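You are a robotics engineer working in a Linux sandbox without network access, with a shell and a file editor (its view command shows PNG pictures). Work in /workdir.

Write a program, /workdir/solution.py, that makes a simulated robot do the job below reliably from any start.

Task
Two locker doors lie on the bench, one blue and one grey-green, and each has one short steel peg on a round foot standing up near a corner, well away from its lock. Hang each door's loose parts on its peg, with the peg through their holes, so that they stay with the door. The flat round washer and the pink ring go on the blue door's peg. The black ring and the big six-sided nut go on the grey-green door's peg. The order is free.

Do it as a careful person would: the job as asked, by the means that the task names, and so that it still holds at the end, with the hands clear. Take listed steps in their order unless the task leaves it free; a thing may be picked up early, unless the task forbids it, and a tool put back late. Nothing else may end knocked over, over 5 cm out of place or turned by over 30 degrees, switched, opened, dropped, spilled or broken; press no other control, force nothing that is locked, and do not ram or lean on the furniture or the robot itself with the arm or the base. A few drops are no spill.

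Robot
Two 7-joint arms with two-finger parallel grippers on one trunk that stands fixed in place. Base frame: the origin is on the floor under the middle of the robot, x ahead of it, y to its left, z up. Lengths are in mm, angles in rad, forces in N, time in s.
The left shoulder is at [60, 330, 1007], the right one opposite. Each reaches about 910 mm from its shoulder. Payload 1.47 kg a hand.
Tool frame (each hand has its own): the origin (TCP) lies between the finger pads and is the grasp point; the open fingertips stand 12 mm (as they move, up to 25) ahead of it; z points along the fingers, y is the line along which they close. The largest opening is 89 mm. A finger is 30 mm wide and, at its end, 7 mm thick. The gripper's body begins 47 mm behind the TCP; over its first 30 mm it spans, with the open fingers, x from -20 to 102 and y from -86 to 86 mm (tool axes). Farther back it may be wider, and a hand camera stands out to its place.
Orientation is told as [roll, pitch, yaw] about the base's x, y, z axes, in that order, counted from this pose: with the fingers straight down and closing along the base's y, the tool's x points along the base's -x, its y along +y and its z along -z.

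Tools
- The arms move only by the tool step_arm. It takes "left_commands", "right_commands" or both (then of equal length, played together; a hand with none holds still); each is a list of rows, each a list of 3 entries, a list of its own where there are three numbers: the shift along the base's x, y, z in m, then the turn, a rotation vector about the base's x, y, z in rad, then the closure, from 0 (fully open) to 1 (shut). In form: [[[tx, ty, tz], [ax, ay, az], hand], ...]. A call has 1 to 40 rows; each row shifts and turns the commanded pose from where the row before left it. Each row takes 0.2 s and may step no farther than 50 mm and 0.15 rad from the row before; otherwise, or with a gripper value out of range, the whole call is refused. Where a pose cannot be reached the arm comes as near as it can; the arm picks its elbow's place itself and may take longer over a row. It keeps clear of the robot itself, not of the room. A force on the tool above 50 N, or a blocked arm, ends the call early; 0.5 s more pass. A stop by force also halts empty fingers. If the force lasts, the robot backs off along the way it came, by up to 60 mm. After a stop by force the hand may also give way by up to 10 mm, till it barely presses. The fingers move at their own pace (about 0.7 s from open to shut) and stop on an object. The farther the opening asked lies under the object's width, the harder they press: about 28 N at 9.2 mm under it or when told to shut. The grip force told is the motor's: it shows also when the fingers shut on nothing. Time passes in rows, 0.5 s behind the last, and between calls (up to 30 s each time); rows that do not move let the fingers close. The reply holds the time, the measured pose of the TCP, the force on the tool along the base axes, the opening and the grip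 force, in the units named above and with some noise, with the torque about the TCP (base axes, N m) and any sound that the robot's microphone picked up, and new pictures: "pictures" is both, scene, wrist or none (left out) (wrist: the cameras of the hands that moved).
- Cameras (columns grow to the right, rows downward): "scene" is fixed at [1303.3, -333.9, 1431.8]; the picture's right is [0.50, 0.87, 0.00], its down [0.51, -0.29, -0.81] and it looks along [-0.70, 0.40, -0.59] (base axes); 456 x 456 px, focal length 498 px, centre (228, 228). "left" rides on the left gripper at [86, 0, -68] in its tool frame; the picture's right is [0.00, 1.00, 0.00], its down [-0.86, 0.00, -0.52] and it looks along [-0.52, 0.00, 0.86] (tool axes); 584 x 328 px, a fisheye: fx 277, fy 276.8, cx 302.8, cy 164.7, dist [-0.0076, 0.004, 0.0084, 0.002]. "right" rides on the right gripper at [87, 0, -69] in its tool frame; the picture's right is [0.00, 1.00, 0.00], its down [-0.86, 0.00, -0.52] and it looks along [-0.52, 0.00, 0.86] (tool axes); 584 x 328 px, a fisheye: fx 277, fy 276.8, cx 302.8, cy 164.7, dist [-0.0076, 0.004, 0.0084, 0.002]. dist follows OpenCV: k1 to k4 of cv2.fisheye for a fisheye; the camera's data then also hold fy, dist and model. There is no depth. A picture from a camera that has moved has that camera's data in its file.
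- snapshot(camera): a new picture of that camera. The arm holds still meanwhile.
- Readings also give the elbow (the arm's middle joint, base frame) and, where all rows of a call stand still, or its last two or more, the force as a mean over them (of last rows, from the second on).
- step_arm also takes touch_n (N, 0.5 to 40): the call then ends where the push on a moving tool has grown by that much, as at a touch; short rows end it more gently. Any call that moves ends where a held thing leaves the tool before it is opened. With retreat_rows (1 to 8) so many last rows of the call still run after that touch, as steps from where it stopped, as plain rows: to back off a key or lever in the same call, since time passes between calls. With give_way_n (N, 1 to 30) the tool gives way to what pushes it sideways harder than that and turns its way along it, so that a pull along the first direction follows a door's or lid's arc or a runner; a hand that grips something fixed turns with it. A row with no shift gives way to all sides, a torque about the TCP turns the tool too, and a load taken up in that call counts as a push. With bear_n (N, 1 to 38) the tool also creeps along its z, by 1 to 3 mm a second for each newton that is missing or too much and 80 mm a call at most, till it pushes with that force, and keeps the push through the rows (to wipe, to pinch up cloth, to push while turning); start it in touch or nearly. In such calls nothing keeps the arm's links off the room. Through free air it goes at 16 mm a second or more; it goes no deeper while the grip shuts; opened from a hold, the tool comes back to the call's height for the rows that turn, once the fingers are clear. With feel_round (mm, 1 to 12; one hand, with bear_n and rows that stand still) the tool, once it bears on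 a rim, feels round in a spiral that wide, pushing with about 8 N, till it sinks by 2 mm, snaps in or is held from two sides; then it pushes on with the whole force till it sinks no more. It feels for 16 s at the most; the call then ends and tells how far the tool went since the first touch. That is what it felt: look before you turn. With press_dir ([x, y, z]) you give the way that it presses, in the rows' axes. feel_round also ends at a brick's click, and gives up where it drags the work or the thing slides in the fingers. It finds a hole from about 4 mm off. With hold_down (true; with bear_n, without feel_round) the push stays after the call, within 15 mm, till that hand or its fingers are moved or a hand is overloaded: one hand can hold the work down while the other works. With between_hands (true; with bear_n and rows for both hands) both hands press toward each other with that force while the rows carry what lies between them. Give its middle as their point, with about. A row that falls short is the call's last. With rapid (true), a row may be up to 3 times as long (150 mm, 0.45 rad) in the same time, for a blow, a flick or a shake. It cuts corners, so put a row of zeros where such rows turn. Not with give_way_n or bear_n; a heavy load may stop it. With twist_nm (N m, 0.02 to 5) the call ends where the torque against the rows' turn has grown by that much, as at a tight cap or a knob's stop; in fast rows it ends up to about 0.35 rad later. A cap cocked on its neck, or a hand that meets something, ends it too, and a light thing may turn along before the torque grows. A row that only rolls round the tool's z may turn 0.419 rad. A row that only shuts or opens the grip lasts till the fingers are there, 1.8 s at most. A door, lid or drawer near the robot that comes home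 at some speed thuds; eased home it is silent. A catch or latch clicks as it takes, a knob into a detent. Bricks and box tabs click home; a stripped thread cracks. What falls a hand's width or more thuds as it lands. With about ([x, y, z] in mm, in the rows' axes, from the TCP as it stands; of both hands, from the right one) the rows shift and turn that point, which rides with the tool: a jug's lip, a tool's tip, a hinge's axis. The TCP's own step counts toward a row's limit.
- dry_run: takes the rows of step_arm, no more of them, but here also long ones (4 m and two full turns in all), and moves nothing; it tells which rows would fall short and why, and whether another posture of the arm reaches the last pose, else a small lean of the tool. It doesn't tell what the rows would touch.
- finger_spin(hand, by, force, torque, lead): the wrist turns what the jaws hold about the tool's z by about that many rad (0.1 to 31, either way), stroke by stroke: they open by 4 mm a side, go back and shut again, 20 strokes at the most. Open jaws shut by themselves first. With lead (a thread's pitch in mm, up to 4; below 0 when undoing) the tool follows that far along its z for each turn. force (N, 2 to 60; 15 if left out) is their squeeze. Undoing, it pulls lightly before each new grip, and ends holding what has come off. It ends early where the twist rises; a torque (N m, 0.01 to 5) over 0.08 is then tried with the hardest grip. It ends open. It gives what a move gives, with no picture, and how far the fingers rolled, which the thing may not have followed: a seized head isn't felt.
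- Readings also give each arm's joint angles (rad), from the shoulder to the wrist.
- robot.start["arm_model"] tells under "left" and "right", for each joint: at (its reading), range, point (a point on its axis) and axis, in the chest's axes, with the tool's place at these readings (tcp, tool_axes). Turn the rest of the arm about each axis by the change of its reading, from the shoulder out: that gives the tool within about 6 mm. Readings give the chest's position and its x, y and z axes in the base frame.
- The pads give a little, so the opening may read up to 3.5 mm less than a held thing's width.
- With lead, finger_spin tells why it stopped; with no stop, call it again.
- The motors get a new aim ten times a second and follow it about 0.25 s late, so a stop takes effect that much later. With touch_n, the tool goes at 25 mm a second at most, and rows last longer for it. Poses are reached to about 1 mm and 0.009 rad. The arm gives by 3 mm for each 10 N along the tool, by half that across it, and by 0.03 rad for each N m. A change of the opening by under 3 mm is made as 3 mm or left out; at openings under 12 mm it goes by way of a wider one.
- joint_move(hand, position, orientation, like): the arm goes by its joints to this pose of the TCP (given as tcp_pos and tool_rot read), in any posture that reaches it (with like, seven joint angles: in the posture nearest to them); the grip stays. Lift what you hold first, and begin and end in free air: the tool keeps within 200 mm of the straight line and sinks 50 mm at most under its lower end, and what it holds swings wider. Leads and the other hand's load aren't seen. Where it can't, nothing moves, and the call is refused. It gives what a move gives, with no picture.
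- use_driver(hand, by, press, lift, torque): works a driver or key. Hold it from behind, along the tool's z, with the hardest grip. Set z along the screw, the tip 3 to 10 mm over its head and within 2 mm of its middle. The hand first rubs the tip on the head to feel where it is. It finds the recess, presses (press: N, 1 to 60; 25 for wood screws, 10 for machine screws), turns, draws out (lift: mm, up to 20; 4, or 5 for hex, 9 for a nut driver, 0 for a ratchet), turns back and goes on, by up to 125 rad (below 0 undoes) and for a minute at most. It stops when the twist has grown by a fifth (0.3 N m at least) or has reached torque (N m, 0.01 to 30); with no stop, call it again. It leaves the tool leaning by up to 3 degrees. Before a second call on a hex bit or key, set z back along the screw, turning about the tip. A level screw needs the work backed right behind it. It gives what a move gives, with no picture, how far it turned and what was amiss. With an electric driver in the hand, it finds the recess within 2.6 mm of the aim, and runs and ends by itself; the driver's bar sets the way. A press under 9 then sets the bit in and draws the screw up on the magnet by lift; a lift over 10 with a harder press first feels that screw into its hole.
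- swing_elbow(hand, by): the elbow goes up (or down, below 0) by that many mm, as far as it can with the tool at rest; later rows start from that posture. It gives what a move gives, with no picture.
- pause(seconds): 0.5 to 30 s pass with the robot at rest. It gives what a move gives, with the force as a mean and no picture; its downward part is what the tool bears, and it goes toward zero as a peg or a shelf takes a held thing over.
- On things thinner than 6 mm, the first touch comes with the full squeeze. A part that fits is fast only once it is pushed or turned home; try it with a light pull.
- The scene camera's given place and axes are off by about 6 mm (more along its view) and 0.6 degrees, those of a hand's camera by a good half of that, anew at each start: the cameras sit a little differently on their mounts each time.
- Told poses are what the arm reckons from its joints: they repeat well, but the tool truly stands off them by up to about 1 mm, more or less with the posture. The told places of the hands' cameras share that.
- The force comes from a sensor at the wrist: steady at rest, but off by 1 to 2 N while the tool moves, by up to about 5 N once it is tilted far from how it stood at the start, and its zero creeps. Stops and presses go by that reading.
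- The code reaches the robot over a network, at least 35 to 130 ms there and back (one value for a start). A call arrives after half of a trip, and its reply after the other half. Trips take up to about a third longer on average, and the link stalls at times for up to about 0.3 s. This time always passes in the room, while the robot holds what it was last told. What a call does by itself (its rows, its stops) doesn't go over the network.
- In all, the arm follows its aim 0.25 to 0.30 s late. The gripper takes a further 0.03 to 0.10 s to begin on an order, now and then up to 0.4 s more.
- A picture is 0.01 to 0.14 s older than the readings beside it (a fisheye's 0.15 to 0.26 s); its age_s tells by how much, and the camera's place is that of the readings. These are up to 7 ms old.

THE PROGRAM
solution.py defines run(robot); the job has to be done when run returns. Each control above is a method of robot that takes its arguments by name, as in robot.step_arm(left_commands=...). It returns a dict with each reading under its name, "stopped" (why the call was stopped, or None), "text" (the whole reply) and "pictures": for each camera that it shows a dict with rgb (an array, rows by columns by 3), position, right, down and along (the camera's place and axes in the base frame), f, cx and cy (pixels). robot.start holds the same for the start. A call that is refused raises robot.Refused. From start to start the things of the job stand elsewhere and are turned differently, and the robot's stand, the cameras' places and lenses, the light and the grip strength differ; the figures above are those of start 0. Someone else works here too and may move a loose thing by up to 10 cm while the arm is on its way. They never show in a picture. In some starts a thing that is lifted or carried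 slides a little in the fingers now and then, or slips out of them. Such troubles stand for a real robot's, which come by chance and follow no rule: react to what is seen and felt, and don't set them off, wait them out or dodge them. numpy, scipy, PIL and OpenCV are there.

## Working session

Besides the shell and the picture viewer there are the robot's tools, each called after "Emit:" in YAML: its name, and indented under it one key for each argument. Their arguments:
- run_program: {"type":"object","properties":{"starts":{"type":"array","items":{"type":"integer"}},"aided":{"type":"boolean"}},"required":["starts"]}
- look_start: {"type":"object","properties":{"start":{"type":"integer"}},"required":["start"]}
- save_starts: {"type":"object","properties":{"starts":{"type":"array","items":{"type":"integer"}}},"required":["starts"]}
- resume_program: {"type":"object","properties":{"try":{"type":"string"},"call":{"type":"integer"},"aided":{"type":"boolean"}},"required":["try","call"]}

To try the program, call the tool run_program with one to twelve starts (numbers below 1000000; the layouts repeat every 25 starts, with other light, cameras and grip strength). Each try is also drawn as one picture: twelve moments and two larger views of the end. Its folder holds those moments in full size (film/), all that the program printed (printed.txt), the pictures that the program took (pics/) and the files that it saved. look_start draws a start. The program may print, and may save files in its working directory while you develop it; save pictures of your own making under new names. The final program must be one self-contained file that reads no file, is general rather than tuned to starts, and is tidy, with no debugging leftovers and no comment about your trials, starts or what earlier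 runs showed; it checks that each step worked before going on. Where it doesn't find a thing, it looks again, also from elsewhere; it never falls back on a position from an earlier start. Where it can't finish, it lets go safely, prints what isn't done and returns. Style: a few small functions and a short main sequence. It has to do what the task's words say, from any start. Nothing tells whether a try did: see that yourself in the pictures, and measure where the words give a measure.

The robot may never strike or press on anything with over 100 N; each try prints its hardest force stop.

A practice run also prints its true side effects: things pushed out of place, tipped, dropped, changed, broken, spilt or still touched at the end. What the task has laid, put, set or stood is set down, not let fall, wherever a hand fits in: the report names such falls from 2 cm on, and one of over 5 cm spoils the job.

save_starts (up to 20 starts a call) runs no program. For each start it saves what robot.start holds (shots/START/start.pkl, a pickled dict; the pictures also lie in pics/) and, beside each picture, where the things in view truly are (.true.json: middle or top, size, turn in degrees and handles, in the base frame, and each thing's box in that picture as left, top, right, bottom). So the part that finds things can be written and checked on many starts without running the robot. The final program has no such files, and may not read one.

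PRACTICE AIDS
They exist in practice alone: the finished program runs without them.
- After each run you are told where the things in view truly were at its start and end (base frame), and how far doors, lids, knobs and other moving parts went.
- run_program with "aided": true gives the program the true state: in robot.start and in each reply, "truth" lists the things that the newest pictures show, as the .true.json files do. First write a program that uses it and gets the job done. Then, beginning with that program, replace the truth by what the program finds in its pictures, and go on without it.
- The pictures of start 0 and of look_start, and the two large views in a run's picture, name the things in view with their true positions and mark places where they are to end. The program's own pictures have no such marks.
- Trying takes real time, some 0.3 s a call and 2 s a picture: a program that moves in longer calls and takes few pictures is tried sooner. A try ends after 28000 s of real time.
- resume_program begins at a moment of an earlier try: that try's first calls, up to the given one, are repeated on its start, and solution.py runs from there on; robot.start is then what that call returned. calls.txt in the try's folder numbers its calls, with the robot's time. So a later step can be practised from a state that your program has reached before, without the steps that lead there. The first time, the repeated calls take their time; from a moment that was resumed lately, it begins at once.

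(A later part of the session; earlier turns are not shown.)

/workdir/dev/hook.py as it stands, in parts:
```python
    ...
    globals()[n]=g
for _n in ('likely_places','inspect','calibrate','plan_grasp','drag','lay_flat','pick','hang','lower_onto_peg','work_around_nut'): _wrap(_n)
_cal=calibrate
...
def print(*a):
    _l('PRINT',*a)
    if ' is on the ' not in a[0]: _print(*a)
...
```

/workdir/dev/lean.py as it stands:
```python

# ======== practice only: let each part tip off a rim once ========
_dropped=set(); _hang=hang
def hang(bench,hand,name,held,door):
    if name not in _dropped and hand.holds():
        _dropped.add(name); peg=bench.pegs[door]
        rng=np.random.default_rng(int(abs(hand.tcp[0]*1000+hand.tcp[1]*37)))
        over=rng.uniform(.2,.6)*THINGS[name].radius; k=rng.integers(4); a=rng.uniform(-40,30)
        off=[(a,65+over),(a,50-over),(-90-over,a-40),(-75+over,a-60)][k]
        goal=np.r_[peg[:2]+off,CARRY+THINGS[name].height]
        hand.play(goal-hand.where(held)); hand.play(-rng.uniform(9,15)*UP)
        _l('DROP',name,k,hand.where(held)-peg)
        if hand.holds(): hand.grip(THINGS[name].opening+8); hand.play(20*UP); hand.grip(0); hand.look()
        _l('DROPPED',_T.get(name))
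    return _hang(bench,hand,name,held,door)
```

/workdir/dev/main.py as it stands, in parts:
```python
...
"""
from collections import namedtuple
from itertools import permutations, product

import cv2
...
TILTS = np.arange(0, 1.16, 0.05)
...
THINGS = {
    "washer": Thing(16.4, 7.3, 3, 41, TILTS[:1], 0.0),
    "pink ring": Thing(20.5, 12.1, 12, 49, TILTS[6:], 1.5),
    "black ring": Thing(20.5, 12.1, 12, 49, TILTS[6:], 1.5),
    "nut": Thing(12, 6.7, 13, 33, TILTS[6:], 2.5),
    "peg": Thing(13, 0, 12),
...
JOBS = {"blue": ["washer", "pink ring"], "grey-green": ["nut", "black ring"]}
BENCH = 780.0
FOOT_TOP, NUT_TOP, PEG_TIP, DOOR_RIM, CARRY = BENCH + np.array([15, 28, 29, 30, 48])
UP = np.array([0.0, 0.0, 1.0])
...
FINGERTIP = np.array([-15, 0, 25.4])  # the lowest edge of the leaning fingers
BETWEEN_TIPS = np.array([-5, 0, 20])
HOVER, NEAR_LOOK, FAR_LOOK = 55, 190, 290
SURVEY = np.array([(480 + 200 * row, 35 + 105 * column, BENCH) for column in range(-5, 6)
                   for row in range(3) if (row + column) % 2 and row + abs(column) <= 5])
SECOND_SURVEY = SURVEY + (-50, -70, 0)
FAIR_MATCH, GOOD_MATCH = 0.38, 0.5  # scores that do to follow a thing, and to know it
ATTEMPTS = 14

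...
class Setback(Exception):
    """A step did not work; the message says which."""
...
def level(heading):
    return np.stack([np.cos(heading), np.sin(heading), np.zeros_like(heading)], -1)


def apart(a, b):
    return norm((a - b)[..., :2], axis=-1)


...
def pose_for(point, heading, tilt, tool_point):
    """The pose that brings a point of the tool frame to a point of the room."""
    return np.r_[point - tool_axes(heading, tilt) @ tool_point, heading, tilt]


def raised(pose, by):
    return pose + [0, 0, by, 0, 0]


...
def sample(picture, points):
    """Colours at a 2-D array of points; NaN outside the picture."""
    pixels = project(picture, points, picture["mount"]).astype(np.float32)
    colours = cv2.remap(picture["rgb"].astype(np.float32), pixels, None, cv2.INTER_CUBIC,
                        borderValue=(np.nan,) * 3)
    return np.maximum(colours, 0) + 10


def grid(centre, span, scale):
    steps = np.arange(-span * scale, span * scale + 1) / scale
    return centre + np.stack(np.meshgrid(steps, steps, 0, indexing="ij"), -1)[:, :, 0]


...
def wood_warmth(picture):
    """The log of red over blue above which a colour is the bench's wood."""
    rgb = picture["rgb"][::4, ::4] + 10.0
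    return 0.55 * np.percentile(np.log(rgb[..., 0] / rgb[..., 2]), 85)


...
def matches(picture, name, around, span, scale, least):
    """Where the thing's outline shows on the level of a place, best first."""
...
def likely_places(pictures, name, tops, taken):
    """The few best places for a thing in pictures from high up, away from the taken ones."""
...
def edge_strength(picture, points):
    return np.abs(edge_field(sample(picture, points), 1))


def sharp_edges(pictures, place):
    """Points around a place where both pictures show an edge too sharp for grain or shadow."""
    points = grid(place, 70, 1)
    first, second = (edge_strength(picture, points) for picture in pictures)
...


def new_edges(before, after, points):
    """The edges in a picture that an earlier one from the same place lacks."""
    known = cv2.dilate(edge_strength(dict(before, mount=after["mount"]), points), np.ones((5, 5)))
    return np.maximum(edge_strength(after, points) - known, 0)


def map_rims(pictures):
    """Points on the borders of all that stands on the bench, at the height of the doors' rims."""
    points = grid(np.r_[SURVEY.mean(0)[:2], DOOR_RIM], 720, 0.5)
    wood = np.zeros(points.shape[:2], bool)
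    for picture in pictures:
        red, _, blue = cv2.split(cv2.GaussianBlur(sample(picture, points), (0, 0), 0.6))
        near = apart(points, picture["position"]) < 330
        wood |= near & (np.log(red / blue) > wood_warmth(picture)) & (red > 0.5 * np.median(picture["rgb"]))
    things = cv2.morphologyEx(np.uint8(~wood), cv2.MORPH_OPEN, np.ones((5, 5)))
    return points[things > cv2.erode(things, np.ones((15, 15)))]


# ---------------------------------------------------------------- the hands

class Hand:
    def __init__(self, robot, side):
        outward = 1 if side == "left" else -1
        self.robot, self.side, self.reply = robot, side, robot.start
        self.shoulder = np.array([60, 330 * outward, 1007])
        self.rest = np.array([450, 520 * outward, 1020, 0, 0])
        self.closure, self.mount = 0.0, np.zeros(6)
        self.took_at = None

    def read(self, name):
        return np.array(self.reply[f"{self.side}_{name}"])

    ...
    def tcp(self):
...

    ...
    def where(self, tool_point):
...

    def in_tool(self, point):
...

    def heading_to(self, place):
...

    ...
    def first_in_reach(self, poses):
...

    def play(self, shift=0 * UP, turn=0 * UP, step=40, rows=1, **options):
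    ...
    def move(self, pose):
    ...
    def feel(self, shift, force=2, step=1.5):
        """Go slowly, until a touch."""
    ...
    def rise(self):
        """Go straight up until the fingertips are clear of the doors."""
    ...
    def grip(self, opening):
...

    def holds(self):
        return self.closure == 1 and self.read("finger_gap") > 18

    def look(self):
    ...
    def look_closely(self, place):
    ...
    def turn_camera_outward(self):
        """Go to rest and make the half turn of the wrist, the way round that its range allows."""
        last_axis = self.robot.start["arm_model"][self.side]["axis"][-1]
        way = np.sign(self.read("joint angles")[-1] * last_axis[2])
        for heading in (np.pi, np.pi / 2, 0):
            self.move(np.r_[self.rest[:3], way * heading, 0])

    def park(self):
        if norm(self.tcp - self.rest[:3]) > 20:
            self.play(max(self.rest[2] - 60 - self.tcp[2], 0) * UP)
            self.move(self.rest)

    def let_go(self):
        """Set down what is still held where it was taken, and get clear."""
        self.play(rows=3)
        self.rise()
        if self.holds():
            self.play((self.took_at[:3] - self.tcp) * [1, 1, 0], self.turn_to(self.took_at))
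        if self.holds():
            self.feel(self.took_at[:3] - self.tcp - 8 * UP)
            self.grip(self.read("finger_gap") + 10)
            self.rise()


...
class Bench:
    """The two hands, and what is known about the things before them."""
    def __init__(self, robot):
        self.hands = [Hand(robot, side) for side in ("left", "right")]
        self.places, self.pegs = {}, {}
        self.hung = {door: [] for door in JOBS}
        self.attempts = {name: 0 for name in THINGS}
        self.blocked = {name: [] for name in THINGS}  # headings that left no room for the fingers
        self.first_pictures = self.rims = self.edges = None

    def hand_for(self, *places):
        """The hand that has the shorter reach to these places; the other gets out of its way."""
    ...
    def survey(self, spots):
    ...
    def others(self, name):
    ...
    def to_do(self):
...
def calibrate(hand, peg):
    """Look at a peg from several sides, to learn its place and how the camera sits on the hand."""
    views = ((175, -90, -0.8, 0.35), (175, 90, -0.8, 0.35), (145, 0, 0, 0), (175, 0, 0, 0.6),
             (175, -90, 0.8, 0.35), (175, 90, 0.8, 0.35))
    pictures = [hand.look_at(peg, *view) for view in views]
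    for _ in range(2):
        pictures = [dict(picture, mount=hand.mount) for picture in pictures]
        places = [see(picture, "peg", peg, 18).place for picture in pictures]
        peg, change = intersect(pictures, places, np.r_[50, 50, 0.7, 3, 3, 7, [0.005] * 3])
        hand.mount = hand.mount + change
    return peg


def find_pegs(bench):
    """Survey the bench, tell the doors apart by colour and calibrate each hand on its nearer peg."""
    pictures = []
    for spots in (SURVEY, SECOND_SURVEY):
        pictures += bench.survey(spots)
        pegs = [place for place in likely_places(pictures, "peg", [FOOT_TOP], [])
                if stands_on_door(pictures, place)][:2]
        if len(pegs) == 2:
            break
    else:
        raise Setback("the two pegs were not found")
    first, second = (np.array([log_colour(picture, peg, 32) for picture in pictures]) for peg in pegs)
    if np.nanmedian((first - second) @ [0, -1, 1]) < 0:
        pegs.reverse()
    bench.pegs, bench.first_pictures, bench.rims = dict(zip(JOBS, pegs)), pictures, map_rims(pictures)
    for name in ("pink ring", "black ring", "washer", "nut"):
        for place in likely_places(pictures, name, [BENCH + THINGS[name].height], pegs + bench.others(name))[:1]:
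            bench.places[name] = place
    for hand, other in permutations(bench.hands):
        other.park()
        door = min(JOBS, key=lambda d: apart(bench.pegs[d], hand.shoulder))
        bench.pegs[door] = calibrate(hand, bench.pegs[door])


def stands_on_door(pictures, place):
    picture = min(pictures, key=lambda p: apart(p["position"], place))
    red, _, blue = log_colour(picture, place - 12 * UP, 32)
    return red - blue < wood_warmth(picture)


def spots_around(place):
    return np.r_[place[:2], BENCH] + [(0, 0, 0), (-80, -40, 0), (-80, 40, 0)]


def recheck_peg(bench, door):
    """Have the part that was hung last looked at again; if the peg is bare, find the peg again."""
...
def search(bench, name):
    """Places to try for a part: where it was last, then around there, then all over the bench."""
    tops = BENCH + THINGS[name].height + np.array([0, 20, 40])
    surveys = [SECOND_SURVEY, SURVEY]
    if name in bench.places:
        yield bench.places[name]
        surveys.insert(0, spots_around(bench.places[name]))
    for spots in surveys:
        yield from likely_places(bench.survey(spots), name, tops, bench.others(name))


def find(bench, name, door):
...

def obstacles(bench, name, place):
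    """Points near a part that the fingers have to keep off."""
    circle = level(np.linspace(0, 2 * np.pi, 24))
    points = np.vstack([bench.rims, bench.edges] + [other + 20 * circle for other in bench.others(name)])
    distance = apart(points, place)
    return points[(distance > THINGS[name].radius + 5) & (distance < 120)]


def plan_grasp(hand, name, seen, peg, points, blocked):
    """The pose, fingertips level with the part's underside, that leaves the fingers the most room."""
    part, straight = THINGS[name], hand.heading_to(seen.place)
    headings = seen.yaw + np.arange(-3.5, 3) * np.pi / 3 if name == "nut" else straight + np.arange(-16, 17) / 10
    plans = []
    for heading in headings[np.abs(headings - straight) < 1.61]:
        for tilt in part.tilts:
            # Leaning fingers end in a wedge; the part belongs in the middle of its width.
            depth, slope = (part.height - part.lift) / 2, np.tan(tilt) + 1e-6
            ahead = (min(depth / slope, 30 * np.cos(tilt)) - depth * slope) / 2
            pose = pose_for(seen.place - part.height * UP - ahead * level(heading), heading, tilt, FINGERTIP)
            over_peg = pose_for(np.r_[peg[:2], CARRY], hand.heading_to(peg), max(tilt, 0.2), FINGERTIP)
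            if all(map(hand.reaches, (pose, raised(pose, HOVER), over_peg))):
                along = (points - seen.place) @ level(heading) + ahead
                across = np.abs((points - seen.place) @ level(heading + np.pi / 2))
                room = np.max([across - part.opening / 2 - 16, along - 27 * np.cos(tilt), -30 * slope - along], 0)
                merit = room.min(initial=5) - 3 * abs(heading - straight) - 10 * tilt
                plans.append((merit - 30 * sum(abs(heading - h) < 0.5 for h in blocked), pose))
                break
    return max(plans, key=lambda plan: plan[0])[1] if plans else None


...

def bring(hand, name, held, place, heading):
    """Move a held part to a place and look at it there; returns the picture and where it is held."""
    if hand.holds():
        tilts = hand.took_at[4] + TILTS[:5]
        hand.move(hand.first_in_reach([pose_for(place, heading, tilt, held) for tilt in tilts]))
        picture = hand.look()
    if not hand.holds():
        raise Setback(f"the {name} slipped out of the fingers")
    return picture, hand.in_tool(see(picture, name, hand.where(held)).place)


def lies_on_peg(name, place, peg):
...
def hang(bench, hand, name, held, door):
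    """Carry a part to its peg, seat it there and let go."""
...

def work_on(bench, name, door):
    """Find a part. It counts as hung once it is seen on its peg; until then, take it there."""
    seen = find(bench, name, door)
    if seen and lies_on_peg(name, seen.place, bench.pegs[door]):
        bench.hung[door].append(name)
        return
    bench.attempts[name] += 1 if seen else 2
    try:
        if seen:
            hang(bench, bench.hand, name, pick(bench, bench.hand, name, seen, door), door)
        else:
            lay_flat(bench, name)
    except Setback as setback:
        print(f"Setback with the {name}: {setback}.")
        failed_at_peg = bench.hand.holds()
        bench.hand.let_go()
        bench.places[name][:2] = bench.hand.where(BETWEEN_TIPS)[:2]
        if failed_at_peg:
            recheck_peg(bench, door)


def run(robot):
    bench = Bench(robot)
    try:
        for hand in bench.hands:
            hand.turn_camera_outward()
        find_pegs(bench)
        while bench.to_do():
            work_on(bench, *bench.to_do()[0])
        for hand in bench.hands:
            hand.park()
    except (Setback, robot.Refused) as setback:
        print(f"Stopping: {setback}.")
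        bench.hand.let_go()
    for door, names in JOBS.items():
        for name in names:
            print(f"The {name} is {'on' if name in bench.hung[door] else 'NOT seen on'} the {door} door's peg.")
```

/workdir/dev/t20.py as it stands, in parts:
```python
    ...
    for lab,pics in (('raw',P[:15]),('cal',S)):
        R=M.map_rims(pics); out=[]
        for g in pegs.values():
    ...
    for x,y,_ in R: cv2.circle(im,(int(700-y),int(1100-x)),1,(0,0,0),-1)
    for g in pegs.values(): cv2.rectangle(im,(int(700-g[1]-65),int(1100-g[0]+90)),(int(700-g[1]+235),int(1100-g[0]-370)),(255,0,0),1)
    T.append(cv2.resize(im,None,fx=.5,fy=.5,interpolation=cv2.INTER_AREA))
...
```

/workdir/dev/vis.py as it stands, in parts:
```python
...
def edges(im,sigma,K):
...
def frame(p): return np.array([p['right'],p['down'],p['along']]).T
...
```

View /tmp/a.png

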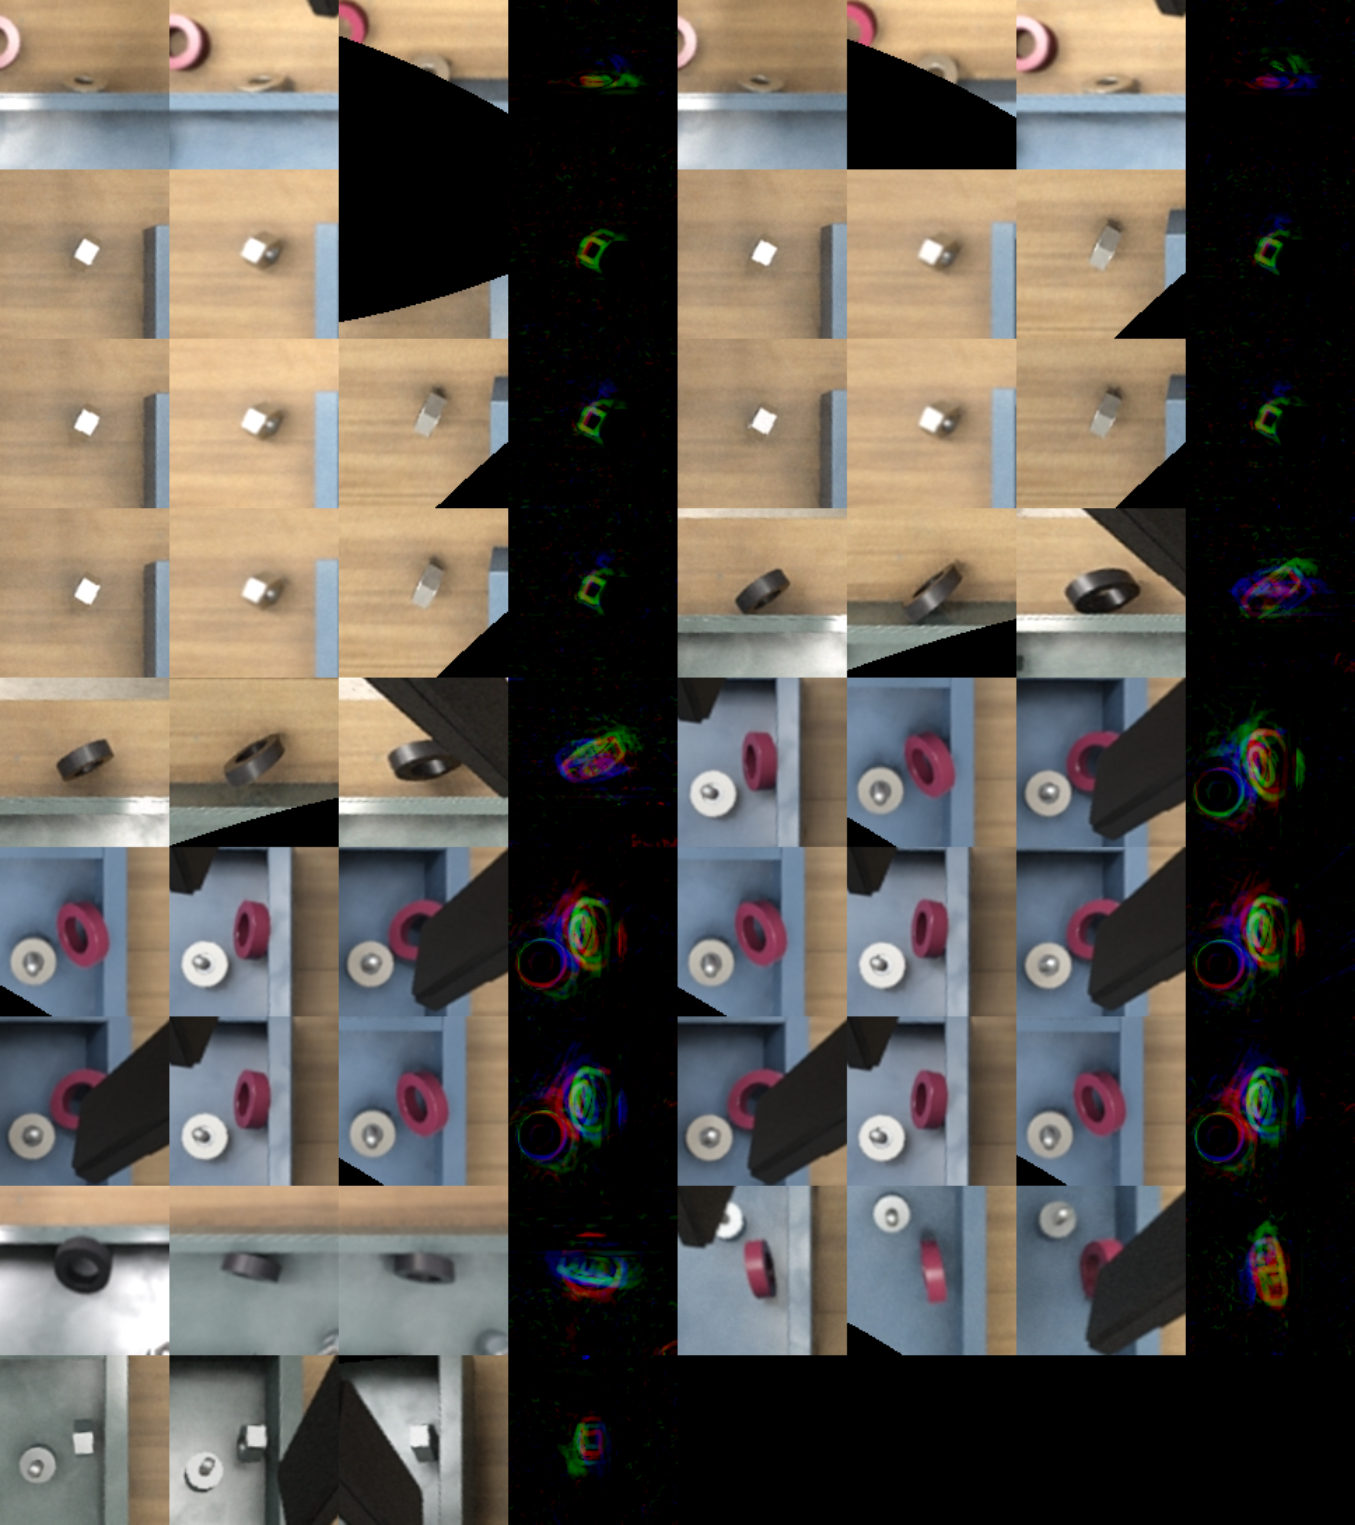

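```bash
cd /workdir; cp dev/main.py dev/main_v3.py; cat > /tmp/edit.py <<'E'
s=open('dev/main.py').read()
def rep(a,b):
    global s
    assert s.count(a)==1,(s.count(a),a); s=s.replace(a,b)
def between(a,b,new):
    global s
    i=s.index(a); j=s.index(b,i); s=s[:i]+new+s[j:]
rep('''from collections import namedtuple
''','''from collections import namedtuple
from contextlib import suppress
''')
between('SURVEY = np.array','FAIR_MATCH,','''NEAREST_SPOT = 480  # the arms cramp when they look down at the bench from any nearer
SURVEY, SECOND_SURVEY = (np.array([(NEAREST_SPOT + 200 * row, 35 + 105 * column, BENCH)
                                   for column in range(-5, 6) for row in range(3)
                                   if (row + column) % 2 == odd and row + abs(column) <= 5]) for odd in (1, 0))
''')
rep('ATTEMPTS = 14','ATTEMPTS = 14')
rep('edge_strength(dict(before, mount=after["mount"]), points)','edge_strength(before, points)')
between('def map_rims','# ---------------------------------------------------------------- the hands','''def map_bench(pictures):
    """Points on the borders of all that stands on the bench, and points with bare wood all around."""
    points = grid(np.r_[SURVEY.mean(0)[:2], DOOR_RIM], 720, 0.5)
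    wood = np.zeros(points.shape[:2], bool)
    for picture in pictures:
        red, _, blue = cv2.split(cv2.GaussianBlur(sample(picture, points), (0, 0), 0.6))
        near = apart(points, picture["position"]) < 330
        wood |= near & (np.log(red / blue) > wood_warmth(picture)) & (red > 0.5 * np.median(picture["rgb"]))
    things = cv2.morphologyEx(np.uint8(~wood), cv2.MORPH_OPEN, np.ones((5, 5)))
    borders = things > cv2.erode(things, np.ones((15, 15)))
    return points[borders], points[cv2.dilate(things, np.ones((61, 61))) == 0]


''')
rep('''        self.took_at = None
''','''        self.rest_joints = self.took_at = None
''')
rep('''self.read("finger_gap") > 18''','''self.read("finger_gap") > 1.5''')
rep('''    def holds(self):''','''    def reach_down(self, pose, opening):
        """Lower the open fingers until they touch; returns how far above the pose their tips are."""
        self.move(raised(pose, HOVER))
        self.grip(opening)
        self.feel(pose[:3] - self.tcp - 8 * UP)
        drawn_back = 0.0027 * (opening - 19) ** 2 * np.cos(pose[4])  # the tips move on arcs
        return self.tcp[2] + drawn_back - pose[2] if self.reply["stopped"] else 0

    def holds(self):''')
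between('''            self.move(np.r_[self.rest[:3], way * heading, 0])''','''    def let_go''','''            self.move(np.r_[self.rest[:3], way * heading, 0])
        self.rest_joints = self.read("joint angles").tolist()

    def park(self):
        """Go to rest, in the posture that the arm first had there."""
        if norm(self.tcp - self.rest[:3]) > 20:
            self.play(max(self.rest[2] - 30 - self.tcp[2], 0) * UP)
            with suppress(self.robot.Refused):
                self.reply = self.robot.joint_move(hand=self.side, position=self.rest[:3].tolist(),
                                                   orientation=[0, 0, np.pi], like=self.rest_joints)
            self.move(self.rest)

''')
rep('''        self.blocked = {name: [] for name in THINGS}  # headings that left no room for the fingers
        self.first_pictures = self.rims = self.edges = None''','''        self.tried = []  # grasps that are not worth repeating
        self.first_pictures = self.rims = self.bare = self.edges = None''')
rep('''        pictures = [dict(picture, mount=hand.mount) for picture in pictures]
''','')
rep('''hand.mount = hand.mount + change''','''hand.mount += change  # in place, so that it also holds for the pictures taken so far''')
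between('''    bench.pegs, bench.first_pictures, bench.rims''','def stands_on_door','''    bench.pegs, bench.first_pictures = dict(zip(JOBS, pegs)), pictures
    for hand, other in permutations(bench.hands):
        other.park()
        door = min(JOBS, key=lambda d: apart(bench.pegs[d], hand.shoulder))
        bench.pegs[door] = calibrate(hand, bench.pegs[door])


def find_parts(bench):
    """Map the bench from the first pictures, and note where each part seems to lie."""
    bench.rims, bench.bare = map_bench(bench.first_pictures)
    for name in ("pink ring", "black ring", "washer", "nut"):
        taken = [*bench.pegs.values(), *bench.others(name)]
        for place in likely_places(bench.first_pictures, name, [BENCH + THINGS[name].height], taken)[:1]:
            bench.places[name] = place


''')
rep('''    return np.r_[place[:2], BENCH] + [(0, 0, 0), (-80, -40, 0), (-80, 40, 0)]''',
'''    return np.array([(max(place[0] - back, NEAREST_SPOT), place[1] + side, BENCH)
                     for back, side in ((0, 0), (80, -40), (80, 40))])''')
rep('''    surveys = [SECOND_SURVEY, SURVEY]
''','''    surveys = [SURVEY if bench.attempts[name] % 2 else SECOND_SURVEY]
''')
between('def obstacles','def bring','''def obstacles(bench, name, place, slack=0):
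    """Points near a part that the fingers have to keep off; slack is how far off its place may be."""
    circle, size = level(np.linspace(0, 2 * np.pi, 24)), THINGS[name].radius + 5
    points = np.vstack([bench.rims, bench.edges[apart(bench.edges, place) > size + slack],
                        *(peg + THINGS["peg"].radius * circle for peg in bench.pegs.values()),
                        *(other + 20 * circle for other in bench.others(name))])
    distance = apart(points, place)
    return points[(distance > size) & (distance < 120)]


def plan_grasp(bench, part, place, goal, points, headings, shifts=(0,)):
    """The pose, fingertips level with the part's underside, that leaves the fingers the most room.
    A shift moves the pads along the part."""
    hand, plans = bench.hand, []
    straight = hand.heading_to(place)
    for heading, shift in product(headings[np.abs(headings - straight) < 1.61], shifts):
        for tilt in part.tilts:
            # Leaning fingers end in a wedge; the part belongs in the middle of its width.
            depth, slope = (part.height - part.lift) / 2, np.tan(tilt) + 1e-6
            ahead = (min(depth / slope, 30 * np.cos(tilt)) - depth * slope) / 2 - shift
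            pose = pose_for(place - part.height * UP - ahead * level(heading), heading, tilt, FINGERTIP)
            over_goal = pose_for(np.r_[goal[:2], CARRY], hand.heading_to(goal), max(tilt, 0.2), FINGERTIP)
            if all(map(hand.reaches, (pose, raised(pose, HOVER), over_goal))):
                along = (points - place) @ level(heading) + ahead
                across = np.abs((points - place) @ level(heading + np.pi / 2))
                room = np.max([across - part.opening / 2 - 16, along - 27 * np.cos(tilt), -30 * slope - along], 0)
                repeats = sum(norm((pose - other) * [2, 2, 0, 20, 0]) < 10 for other in bench.tried)
                cost = 3 * abs(heading - straight) + 10 * tilt + 0.2 * abs(shift) + 30 * repeats
                plans.append((room.min(initial=5 + 0.15 * abs(shift)) - cost, pose))
                break
    return max(plans, key=lambda plan: plan[0])[1] if plans else None


def drag(hand, name, place, points, distance):
    """Hook the shut fingertips into a part's hole and draw it nearer, to where there is room."""
    goals = place + distance * level(np.arange(16) * np.pi / 8)
    goal = max(goals, key=lambda g: apart(points, g).min(initial=45) - 0.2 * apart(g, hand.shoulder))
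    hover = place + (HOVER - THINGS[name].height) * UP
    hand.move(hand.first_in_reach([pose_for(hover, hand.heading_to(place), tilt, FINGERTIP) for tilt in TILTS[12:]]))
    hand.grip(0)
    hand.feel(-(HOVER + 5) * UP)
    hand.feel(goal - place - 1.5 * UP, 7, step=3)


def bare_spot(bench, name, near):
    """Open bench beside the doors, near a place."""
    spots = bench.bare[bench.bare[:, 0] > min(peg[0] for peg in bench.pegs.values()) - 70]
    crowding = sum(np.maximum(80 - apart(spots, other), 0) for other in bench.others(name))
    if not len(spots):
        raise Setback("there is no open bench to put it on")
    return spots[np.argmin(apart(spots, near) + 0.5 * apart(spots, bench.hand.shoulder) + 10 * crowding)]


def set_aside(bench, name, place, slack=0):
    """Grip a part however it lies and set it down on the open bench; returns how wide it was held."""
    hand, spot = bench.hand, bare_spot(bench, name, place)
    part = THINGS[name]._replace(opening=THINGS[name].opening + 2 * slack, tilts=TILTS)
    pose = plan_grasp(bench, part, np.r_[place[:2], BENCH + part.height], spot, obstacles(bench, name, place, slack),
                      hand.heading_to(place) + np.arange(-16, 17) / 10, range(-12 - slack, 13 + slack, 2))
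    if pose is None:
        raise Setback(f"the {name} is out of reach")
    bench.tried.append(pose)
    if hand.reach_down(pose, part.opening) > 10:
        raise Setback(f"there was no room for the fingers beside the {name}")
    hand.play((part.lift + 0.6 * slack) * UP)
    hand.grip(0)
    hand.took_at = pose_for(np.r_[spot[:2], BENCH], hand.heading_to(spot), max(pose[4], 0.2), FINGERTIP)
    ahead = level(pose[3])
    hand.feel(12 * np.sign((hand.where(BETWEEN_TIPS) - place) @ ahead) * ahead + UP, 3)  # rims overhang
    hand.feel(25 * UP, 3, step=3)
    if hand.reply["stopped"] or not hand.holds():
        hand.grip(part.opening)
        raise Setback(f"the {name} could not be lifted clear")
    width = hand.read("finger_gap")
    hand.let_go()
    return width


def push_over(hand, way):
    """Sweep the shut fingertips across the place below them, just too high to touch what lies flat."""
    hand.grip(0)
    hand.play(-35 * way)
    hand.feel((BENCH + 19 - hand.where(FINGERTIP)[2]) * UP)
    hand.feel(50 * way, 7, step=3)


def lay_flat(bench, name):
    """A part that is not found may lean or stand on edge: lay down what is new near its last place."""
    if name in bench.places:
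        nearest = np.argsort(apart(SURVEY, bench.places[name]))[:3]
        points = grid(np.r_[bench.places[name][:2], FOOT_TOP], 150, 1)
        change = sum(new_edges(bench.first_pictures[view], picture, points)
                     for view, picture in zip(nearest, bench.survey(SURVEY[nearest])))
        for other in bench.others(name):
            change[apart(points, other) < 32] = 0
        change = cv2.GaussianBlur(change, (0, 0), THINGS[name].radius)
        if change.max() > 0.08:
            place = points.reshape(-1, 3)[change.argmax()]
            bench.edges = sharp_edges(bench.hand_for(place).look_closely(place), place)
            by_its_faces = set_aside(bench, name, place, 12) < 18
            push_over(bench.hand, -level(bench.hand.took_at[3] + by_its_faces * np.pi / 2))
            raise Setback(f"the {name} had to be laid flat")
    raise Setback(f"the {name} was not found")


def pick(bench, hand, name, seen, door):
    """Take a part and lift it; returns its place in the tool frame."""
    part, points = THINGS[name], obstacles(bench, name, seen.place)
    headings = (seen.yaw + np.arange(-3.5, 3) * np.pi / 3 if name == "nut"
                else hand.heading_to(seen.place) + np.arange(-16, 17) / 10)
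    pose = plan_grasp(bench, part, seen.place, bench.pegs[door], points, headings)
    if pose is None:
        drag(hand, name, seen.place, points, 60)
        raise Setback(f"the {name} had to be drawn nearer")
    above = hand.reach_down(pose, part.opening)
    place = seen.place + (above < 7) * above * UP
    for match in matches(hand.look(), name, place, 12, 4, FAIR_MATCH)[:1]:  # a door's rim may hide it
        place = match.place
    if apart(place, seen.place) > 6:
        raise Setback(f"the {name} has moved")
    if above >= 7:
        bench.tried.append(pose)
        hand.rise()
        if bench.attempts[name] % 3 == 0:
            drag(hand, name, seen.place, points, 25)
        else:
            set_aside(bench, name, seen.place)
        raise Setback(f"there was no room for the fingers beside the {name}")
    hand.play(part.lift * UP)
    hand.grip(0)
    hand.took_at = np.r_[hand.tcp, pose[3:]]
    if not abs(hand.read("finger_gap") - 2 * part.radius) < 7:
        hand.grip(part.opening)
        raise Setback(f"the fingers did not get the {name}")
    held = hand.in_tool(place)
    hand.rise()
    return held


''')
between('def work_on','''        for hand in bench.hands:
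            hand.park()''','''def work_on(bench, name, door):
    """Find a part. It counts as hung once it is seen on its peg; until then, take it there."""
    bench.attempts[name] += 1
    try:
        seen = find(bench, name, door)
        if not seen:
            lay_flat(bench, name)
        elif lies_on_peg(name, seen.place, bench.pegs[door]):
            bench.hung[door].append(name)
        else:
            hang(bench, bench.hand, name, pick(bench, bench.hand, name, seen, door), door)
    except Setback as setback:
        print(f"Setback with the {name}: {setback}.")
        recover(bench, bench.hand, name, door)


def recover(bench, hand, name, door):
    """Get the hand clear, and note what has to be looked at again."""
    at_the_part, failed_at_peg = hand.closure > 0, hand.holds()
    hand.let_go()
    if at_the_part:
        bench.places[name] = np.r_[hand.where(BETWEEN_TIPS)[:2], BENCH + THINGS[name].height]
    hand.park()
    if failed_at_peg:
        recheck_peg(bench, door)


def run(robot):
    bench = Bench(robot)
    try:
        for hand in bench.hands:
            hand.turn_camera_outward()
        find_pegs(bench)
        find_parts(bench)
        while bench.to_do():
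            work_on(bench, *bench.to_do()[0])
''')
open('dev/main.py','w').write(s)
E
python3 /tmp/edit.py; python3 -c "
import sys; sys.path.insert(0,'dev'); import main as M; print(M.SURVEY[:,:2].tolist(), M.SECOND_SURVEY[:,:2].tolist())"; sed -i "s/'drag','lay_flat'/'drag','set_aside','push_over','bare_spot','lay_flat'/" dev/hook.py; cat >> dev/t20.py <<'E'
E
sed -i 's/R=M.map_rims(pics)/R,B=M.map_bench(pics)/; s/^    for g in pegs.values(): cv2.rectangle/    for x,y,_ in B: im[int(1100-x):int(1102-x),int(700-y):int(702-y)]=(0,200,0) if x>min(g[0] for g in pegs.values())-70 else (200,255,200)\n&/' dev/t20.py; python3 dev/t20.py 017_start25 017_start27 017_start33 016_start36 016_start42 016_start43 >/dev/null
```

```text
[[480.0, -490.0], [680.0, -385.0], [480.0, -280.0], [880.0, -280.0], [680.0, -175.0], [480.0, -70.0], [880.0, -70.0], [680.0, 35.0], [480.0, 140.0], [880.0, 140.0], [680.0, 245.0], [480.0, 350.0], [880.0, 350.0], [680.0, 455.0], [480.0, 560.0]] [[480.0, -385.0], [680.0, -280.0], [480.0, -175.0], [880.0, -175.0], [680.0, -70.0], [480.0, 35.0], [880.0, 35.0], [680.0, 140.0], [480.0, 245.0], [880.0, 245.0], [680.0, 350.0], [480.0, 455.0]]
```

View /tmp/a.png

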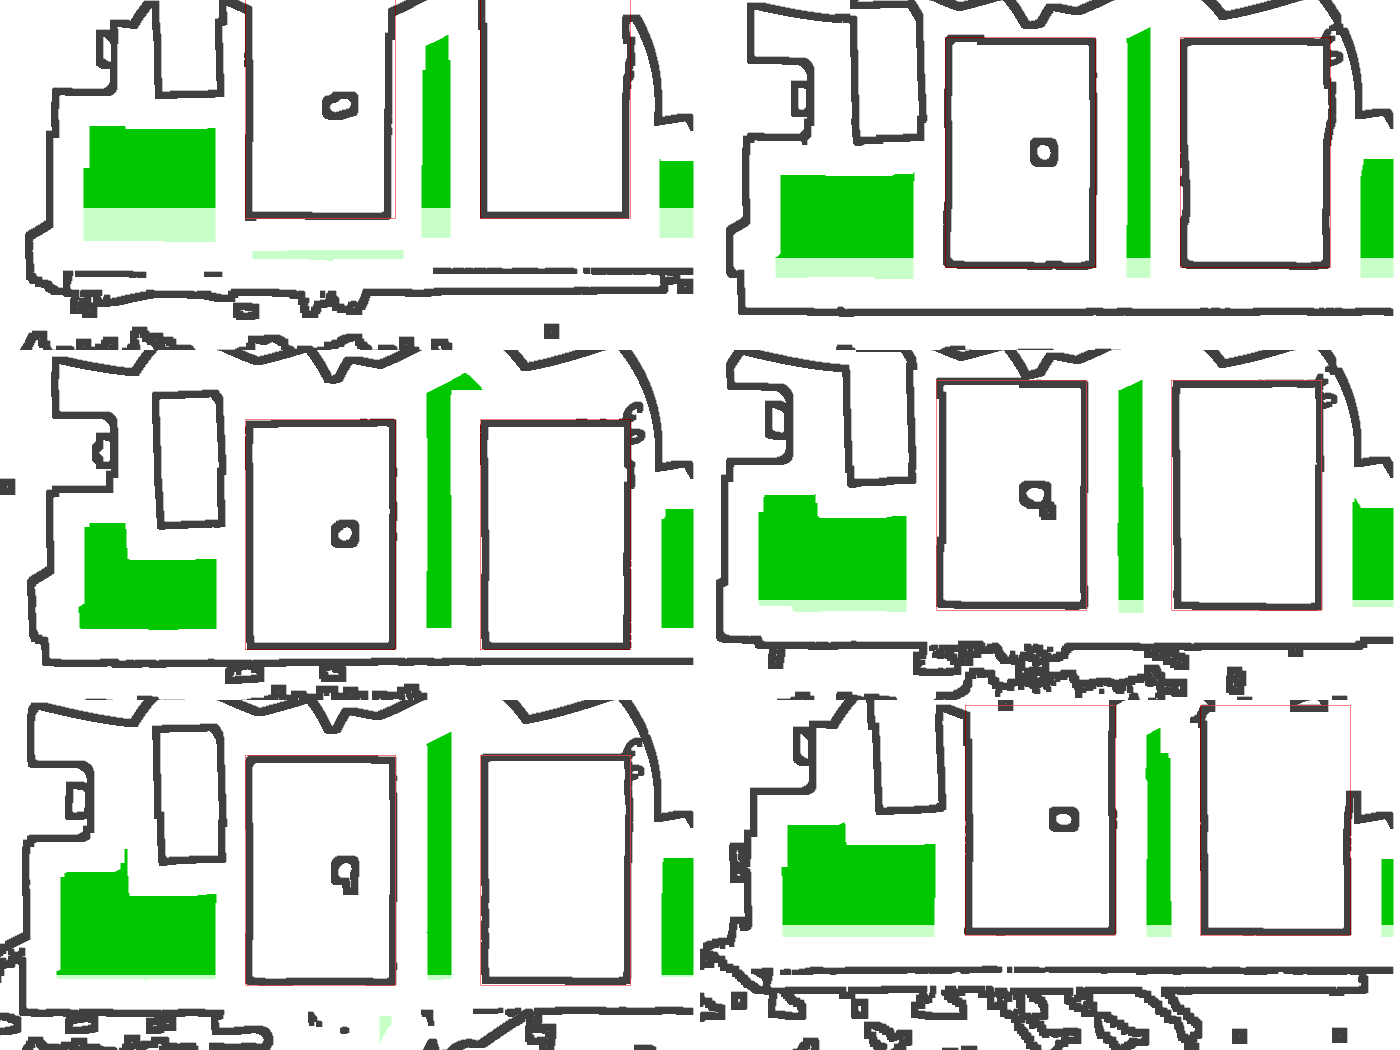

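```bash
cd /workdir; cat > /tmp/lib.py <<'E'
s=open('dev/main.py').read()
def rep(a,b):
    global s
    assert s.count(a)==1,(s.count(a),a); s=s.replace(a,b)
def between(a,b,new):
    global s
    i=s.index(a); j=s.index(b,i); s=s[:i]+new+s[j:]
def save(): open('dev/main.py','w').write(s)
E
cp /tmp/lib.py dev/ed.py; python3 - <<'E'
import sys; sys.path.insert(0,'dev')
from ed import *
rep('room.min(initial=5 + 0.15 * abs(shift))','room.min(initial=5)')
rep('0.2 * abs(shift)','0.3 * abs(shift)')
rep('along - 27 * np.cos(tilt)','along - 30 * np.cos(tilt)')
rep('''    hand.took_at = pose_for(np.r_[spot[:2], BENCH], hand.heading_to(spot), max(pose[4], 0.2), FINGERTIP)
''','''    hand.took_at = hand.first_in_reach([pose_for(np.r_[spot[:2], BENCH], hand.heading_to(spot), tilt, FINGERTIP)
                                        for tilt in pose[4] + TILTS[:5]])
''')
rep('hand.play(-35 * way)','hand.play(-40 * way)')
rep('hand.feel(50 * way, 7, step=3)','hand.feel(60 * way, 7, step=3)')
rep('ATTEMPTS = 14','ATTEMPTS = 16')
save()
E
cat dev/main.py dev/hook.py dev/lean.py > solution.py; python3 -m pyflakes dev/main.py 2>&1 | head
```

```text
python3.13: No module named pyflakes
```

Emit:
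run_program:
  starts: [25,27,33]
  aided: true

```text
start 25: the program ran to its end; ended at 1355 s after 715 calls; force stops 0; side effects: none; picture: runs/018_start25/film.png
truly, at the start (base frame, mm): washer middle [722.0, 383.0, 781.0], turned 85.0 degrees; blue locker door's stay stud middle [754.0, 145.0, 796.0], turned -90.0 degrees; handle ring middle [624.0, 8.0, 786.0], turned -152.0 degrees; black handle ring middle [850.0, -165.0, 786.0], turned -94.0 degrees; teal locker door's stay stud middle [754.0, -325.0, 796.0], turned -90.0 degrees; big nut middle [692.0, -120.0, 786.0], turned -154.0 degrees
truly, at the end (base frame, mm): blue locker door's stay stud middle [753.0, 144.0, 796.0], turned -90.0 degrees; handle ring middle [755.0, 144.0, 804.0], turned 179.0 degrees; black handle ring middle [755.0, -323.0, 801.0], turned 111.0 degrees; teal locker door's stay stud middle [754.0, -325.0, 796.0], turned -90.0 degrees; big nut middle [755.0, -323.0, 801.0], turned 111.0 degrees; near latch rod of the teal locker door middle [756.0, -483.0, 793.0], slid to 0.0 (shut 0.0, open 16.0)
truly, parts that move: near latch rod of the teal locker door slides from 0 (shut) to 16 (open) mm: 0 at the start, 0 to 0 on the way, 0 at the end; middle bench drawer slides from 0 (shut) to 328 (open) mm: 0 at the start, 0 to 0 on the way, 0 at the end; near latch rod of the blue locker door slides from 0 (shut) to 16 (open) mm: 0 at the start, 0 to 0 on the way, 0 at the end; far latch rod of the teal locker door slides from 0 (shut) to 16 (open) mm: 0 at the start, 0 to 0 on the way, 0 at the end; right bench drawer slides from 0 (shut) to 328 (open) mm: 0 at the start, 0 to 0 on the way, 0 at the end; latch spindle of the blue locker door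 turns from 0 (shut) to 60 (open) degrees: 0 at the start, 0 to 0 on the way, 0 at the end; far latch rod of the blue locker door slides from 0 (shut) to 16 (open) mm: -0 at the start, -0 to -0 on the way, 0 at the end; left bench drawer slides from 0 (shut) to 328 (open) mm: 0 at the start, 0 to 0 on the way, 0 at the end
Setback with the washer: the washer slipped out of the fingers.
Setback with the washer: the washer had to be laid flat.
Setback with the washer: the washer slipped out of the fingers.
Setback with the washer: stopped in row 2 (left hand): the held thing left the tool.
Setback with the pink ring: the pink ring slipped out of the fingers.
Setback with the pink ring: the pink ring did not go onto the peg.
Setback with the pink ring: the washer is not where it was expected.
Setback with the nut: the nut slipped out of the fingers.
Setback with the black ring: the black ring slipped out of the fingers.
Setback with the black ring: there was no room for the fingers beside the black ring.
Setback with the black ring: there was no room for the fingers beside the black ring.
Setback with the black ring: the black ring had to be laid flat.
TRUE washer [2, 0] z795 t180 | pink ring [2, 0] z798 t0 | nut [1, 2] z795 t0 | black ring [1, 2] z795 t0

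start 27: the program ran to its end; ended at 1442 s after 762 calls; force stops 0; side effects: black ring tipped; picture: runs/018_start27/film.png
truly, at the start (base frame, mm): washer middle [532.0, 281.0, 781.0], turned 55.0 degrees; blue locker door's stay stud middle [655.0, 145.0, 796.0], turned -90.0 degrees; handle ring middle [655.0, -182.0, 786.0], turned 6.0 degrees; black handle ring middle [897.0, -198.0, 786.0], turned 122.0 degrees; teal locker door's stay stud middle [655.0, -325.0, 796.0], turned -90.0 degrees; big nut middle [686.0, -129.0, 786.0], turned -2.0 degrees; near latch rod of the blue locker door middle [657.0, -13.0, 793.0], slid to 0.0 (shut 0.0, open 16.0); slotted screw middle [695.0, -455.0, 822.0], turned 90.0 degrees; near latch rod of the teal locker door middle [657.0, -483.0, 793.0], slid to 0.0 (shut 0.0, open 16.0); middle bench drawer middle [640.0, -190.0, 650.0], slid to 0.0 (shut 0.0, open 328.0); left bench drawer middle [641.0, 303.0, 650.0], slid to 0.0 (shut 0.0, open 328.0); blue locker door middle [795.0, 60.0, 795.0], turned -90.0 degrees; latch spindle of the blue locker door middle [795.0, 15.0, 809.0], turned to 0.0 degrees (shut 0.0, open 60.0)
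truly, at the end (base frame, mm): washer middle [657.0, 143.0, 796.0], turned 5.0 degrees; blue locker door's stay stud middle [655.0, 145.0, 796.0], turned -90.0 degrees; handle ring middle [650.0, 147.0, 804.0], turned 69.0 degrees; black handle ring middle [656.0, -323.0, 801.0], turned -121.0 degrees; teal locker door's stay stud middle [655.0, -325.0, 796.0], turned -90.0 degrees; big nut middle [656.0, -323.0, 801.0], turned -1.0 degrees; near latch rod of the teal locker door middle [657.0, -483.0, 793.0], slid to 0.0 (shut 0.0, open 16.0); slotted screw middle [695.0, -455.0, 822.0], turned 90.0 degrees; lock cover middle [795.0, -455.0, 804.0], turned -90.0 degrees; teal locker door middle [795.0, -410.0, 795.0], turned -90.0 degrees; right bench drawer middle [640.0, -684.0, 650.0], slid to 0.0 (shut 0.0, open 328.0)
truly, parts that move: near latch rod of the blue locker door slides from 0 (shut) to 16 (open) mm: 0 at the start, 0 to 0 on the way, 0 at the end; near latch rod of the teal locker door slides from 0 (shut) to 16 (open) mm: 0 at the start, 0 to 0 on the way, 0 at the end; middle bench drawer slides from 0 (shut) to 328 (open) mm: 0 at the start, 0 to 0 on the way, 0 at the end; left bench drawer slides from 0 (shut) to 328 (open) mm: 0 at the start, 0 to 0 on the way, 0 at the end; latch spindle of the blue locker door turns from 0 (shut) to 60 (open) degrees: 0 at the start, 0 to 0 on the way, 0 at the end; right bench drawer slides from 0 (shut) to 328 (open) mm: 0 at the start, 0 to 0 on the way, 0 at the end; far latch rod of the teal locker door slides from 0 (shut) to 16 (open) mm: 0 at the start, 0 to 0 on the way, 0 at the end; far latch rod of the blue locker door slides from 0 (shut) to 16 (open) mm: -0 at the start, -0 to -0 on the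 way, 0 at the end
Setback with the washer: the washer slipped out of the fingers.
Setback with the washer: stopped in row 4 (left hand): the held thing left the tool.
Setback with the washer: there was no room for the fingers beside the washer.
Setback with the washer: there was no room for the fingers beside the washer.
Setback with the washer: stopped in row 7 (left hand): the held thing left the tool.
Setback with the pink ring: the pink ring slipped out of the fingers.
Setback with the nut: the fingers did not get the nut.
Setback with the nut: the nut slipped out of the fingers.
Setback with the nut: the nut had to be laid flat.
Setback with the nut: the nut had to be laid flat.
Setback with the nut: the nut had to be laid flat.
Setback with the nut: the nut had to be laid flat.
Setback with the black ring: the black ring slipped out of the fingers.
TRUE washer [2, -2] z795 t180 | pink ring [-5, 2] z798 t0 | nut [1, 2] z795 t0 | black ring [1, 2] z795 t180

start 33: the program ran to its end; ended at 4413 s after 2401 calls; force stops 0; side effects: big nut tipped; washer on the floor; washer was dropped, not set down; picture: runs/018_start33/film.png
truly, at the start (base frame, mm): washer middle [664.0, 369.0, 781.0], turned 79.0 degrees; blue locker door's stay stud middle [591.0, 145.0, 796.0], turned -90.0 degrees; handle ring middle [728.0, -143.0, 786.0], turned -111.0 degrees; black handle ring middle [906.0, -168.0, 786.0], turned -151.0 degrees; teal locker door's stay stud middle [591.0, -325.0, 796.0], turned -90.0 degrees; big nut middle [537.0, -160.0, 786.0], turned 75.0 degrees; near latch rod of the blue locker door middle [593.0, -13.0, 793.0], slid to 0.0 (shut 0.0, open 16.0); near latch rod of the teal locker door middle [593.0, -483.0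, 793.0], slid to 0.0 (shut 0.0, open 16.0); latch spindle of the blue locker door middle [731.0, 15.0, 809.0], turned to 0.0 degrees (shut 0.0, open 60.0); blue locker door middle [731.0, 60.0, 795.0], turned -90.0 degrees
truly, at the end (base frame, mm): blue locker door's stay stud middle [591.0, 145.0, 796.0], turned -90.0 degrees; handle ring middle [591.0, 145.0, 801.0], turned -37.0 degrees; black handle ring middle [592.0, -323.0, 801.0], turned -179.0 degrees; teal locker door's stay stud middle [591.0, -325.0, 796.0], turned -90.0 degrees; big nut middle [592.0, -323.0, 801.0], turned -119.0 degrees; near latch rod of the teal locker door middle [593.0, -483.0, 793.0], slid to 0.0 (shut 0.0, open 16.0); slotted screw middle [631.0, -455.0, 822.0], turned 90.0 degrees; lock cover middle [731.0, -455.0, 804.0], turned -90.0 degrees; teal locker door middle [731.0, -410.0, 795.0], turned -90.0 degrees; right bench drawer middle [640.0, -684.0, 650.0], slid to 0.0 (shut 0.0, open 328.0)
truly, parts that move: near latch rod of the blue locker door slides from 0 (shut) to 16 (open) mm: 0 at the start, 0 to 0 on the way, 0 at the end; near latch rod of the teal locker door slides from 0 (shut) to 16 (open) mm: 0 at the start, 0 to 0 on the way, 0 at the end; latch spindle of the blue locker door turns from 0 (shut) to 60 (open) degrees: 0 at the start, 0 to 0 on the way, 0 at the end; right bench drawer slides from 0 (shut) to 328 (open) mm: 0 at the start, 0 to 0 on the way, 0 at the end; far latch rod of the teal locker door slides from 0 (shut) to 16 (open) mm: 0 at the start, 0 to 0 on the way, -0 at the end; middle bench drawer slides from 0 (shut) to 328 (open) mm: 0 at the start, 0 to 0 on the way, 0 at the end; far latch rod of the blue locker door slides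 from 0 (shut) to 16 (open) mm: -0 at the start, -0 to -0 on the way, 0 at the end; left bench drawer slides from 0 (shut) to 328 (open) mm: 0 at the start, 0 to 0 on the way, 0 at the end
Setback with the washer: the washer slipped out of the fingers.
Setback with the washer: the washer was not found.
Setback with the washer: the washer was not found.
Setback with the washer: the washer was not found.
Setback with the washer: the washer was not found.
Setback with the washer: the washer was not found.
Setback with the washer: the washer was not found.
Setback with the washer: the washer was not found.
Setback with the washer: the washer was not found.
Setback with the washer: the washer was not found.
Setback with the washer: the washer was not found.
Setback with the washer: the washer was not found.
Setback with the washer: the washer was not found.
Setback with the washer: the washer was not found.
Setback with the washer: the washer was not found.
Setback with the washer: the washer was not found.
Setback with the pink ring: the pink ring slipped out of the fingers.
Setback with the pink ring: the pink ring had to be laid flat.
Setback with the nut: the fingers did not get the nut.
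Setback with the nut: there was no room for the fingers beside the nut.
Setback with the nut: the nut slipped out of the fingers.
Setback with the nut: there was no room for the fingers beside the nut.
Setback with the nut: there was no room for the fingers beside the nut.
Setback with the nut: there was no room for the fingers beside the nut.
Setback with the nut: there was no room for the fingers beside the nut.
Setback with the nut: there was no room for the fingers beside the nut.
Setback with the nut: there was no room for the fingers beside the nut.
Setback with the nut: there was no room for the fingers beside the nut.
Setback with the nut: the nut had to be laid flat.
Setback with the nut: the nut had to be laid flat.
Setback with the nut: the nut had to be laid flat.
Setback with the nut: the nut had to be laid flat.
Setback with the black ring: the black ring slipped out of the fingers.
The washer is NOT seen on the blue door's peg.
TRUE washer [219, 110] z0 t0 | pink ring [0, 0] z795 t0 | nut [1, 2] z795 t180 | black ring [1, 2] z795 t0
```

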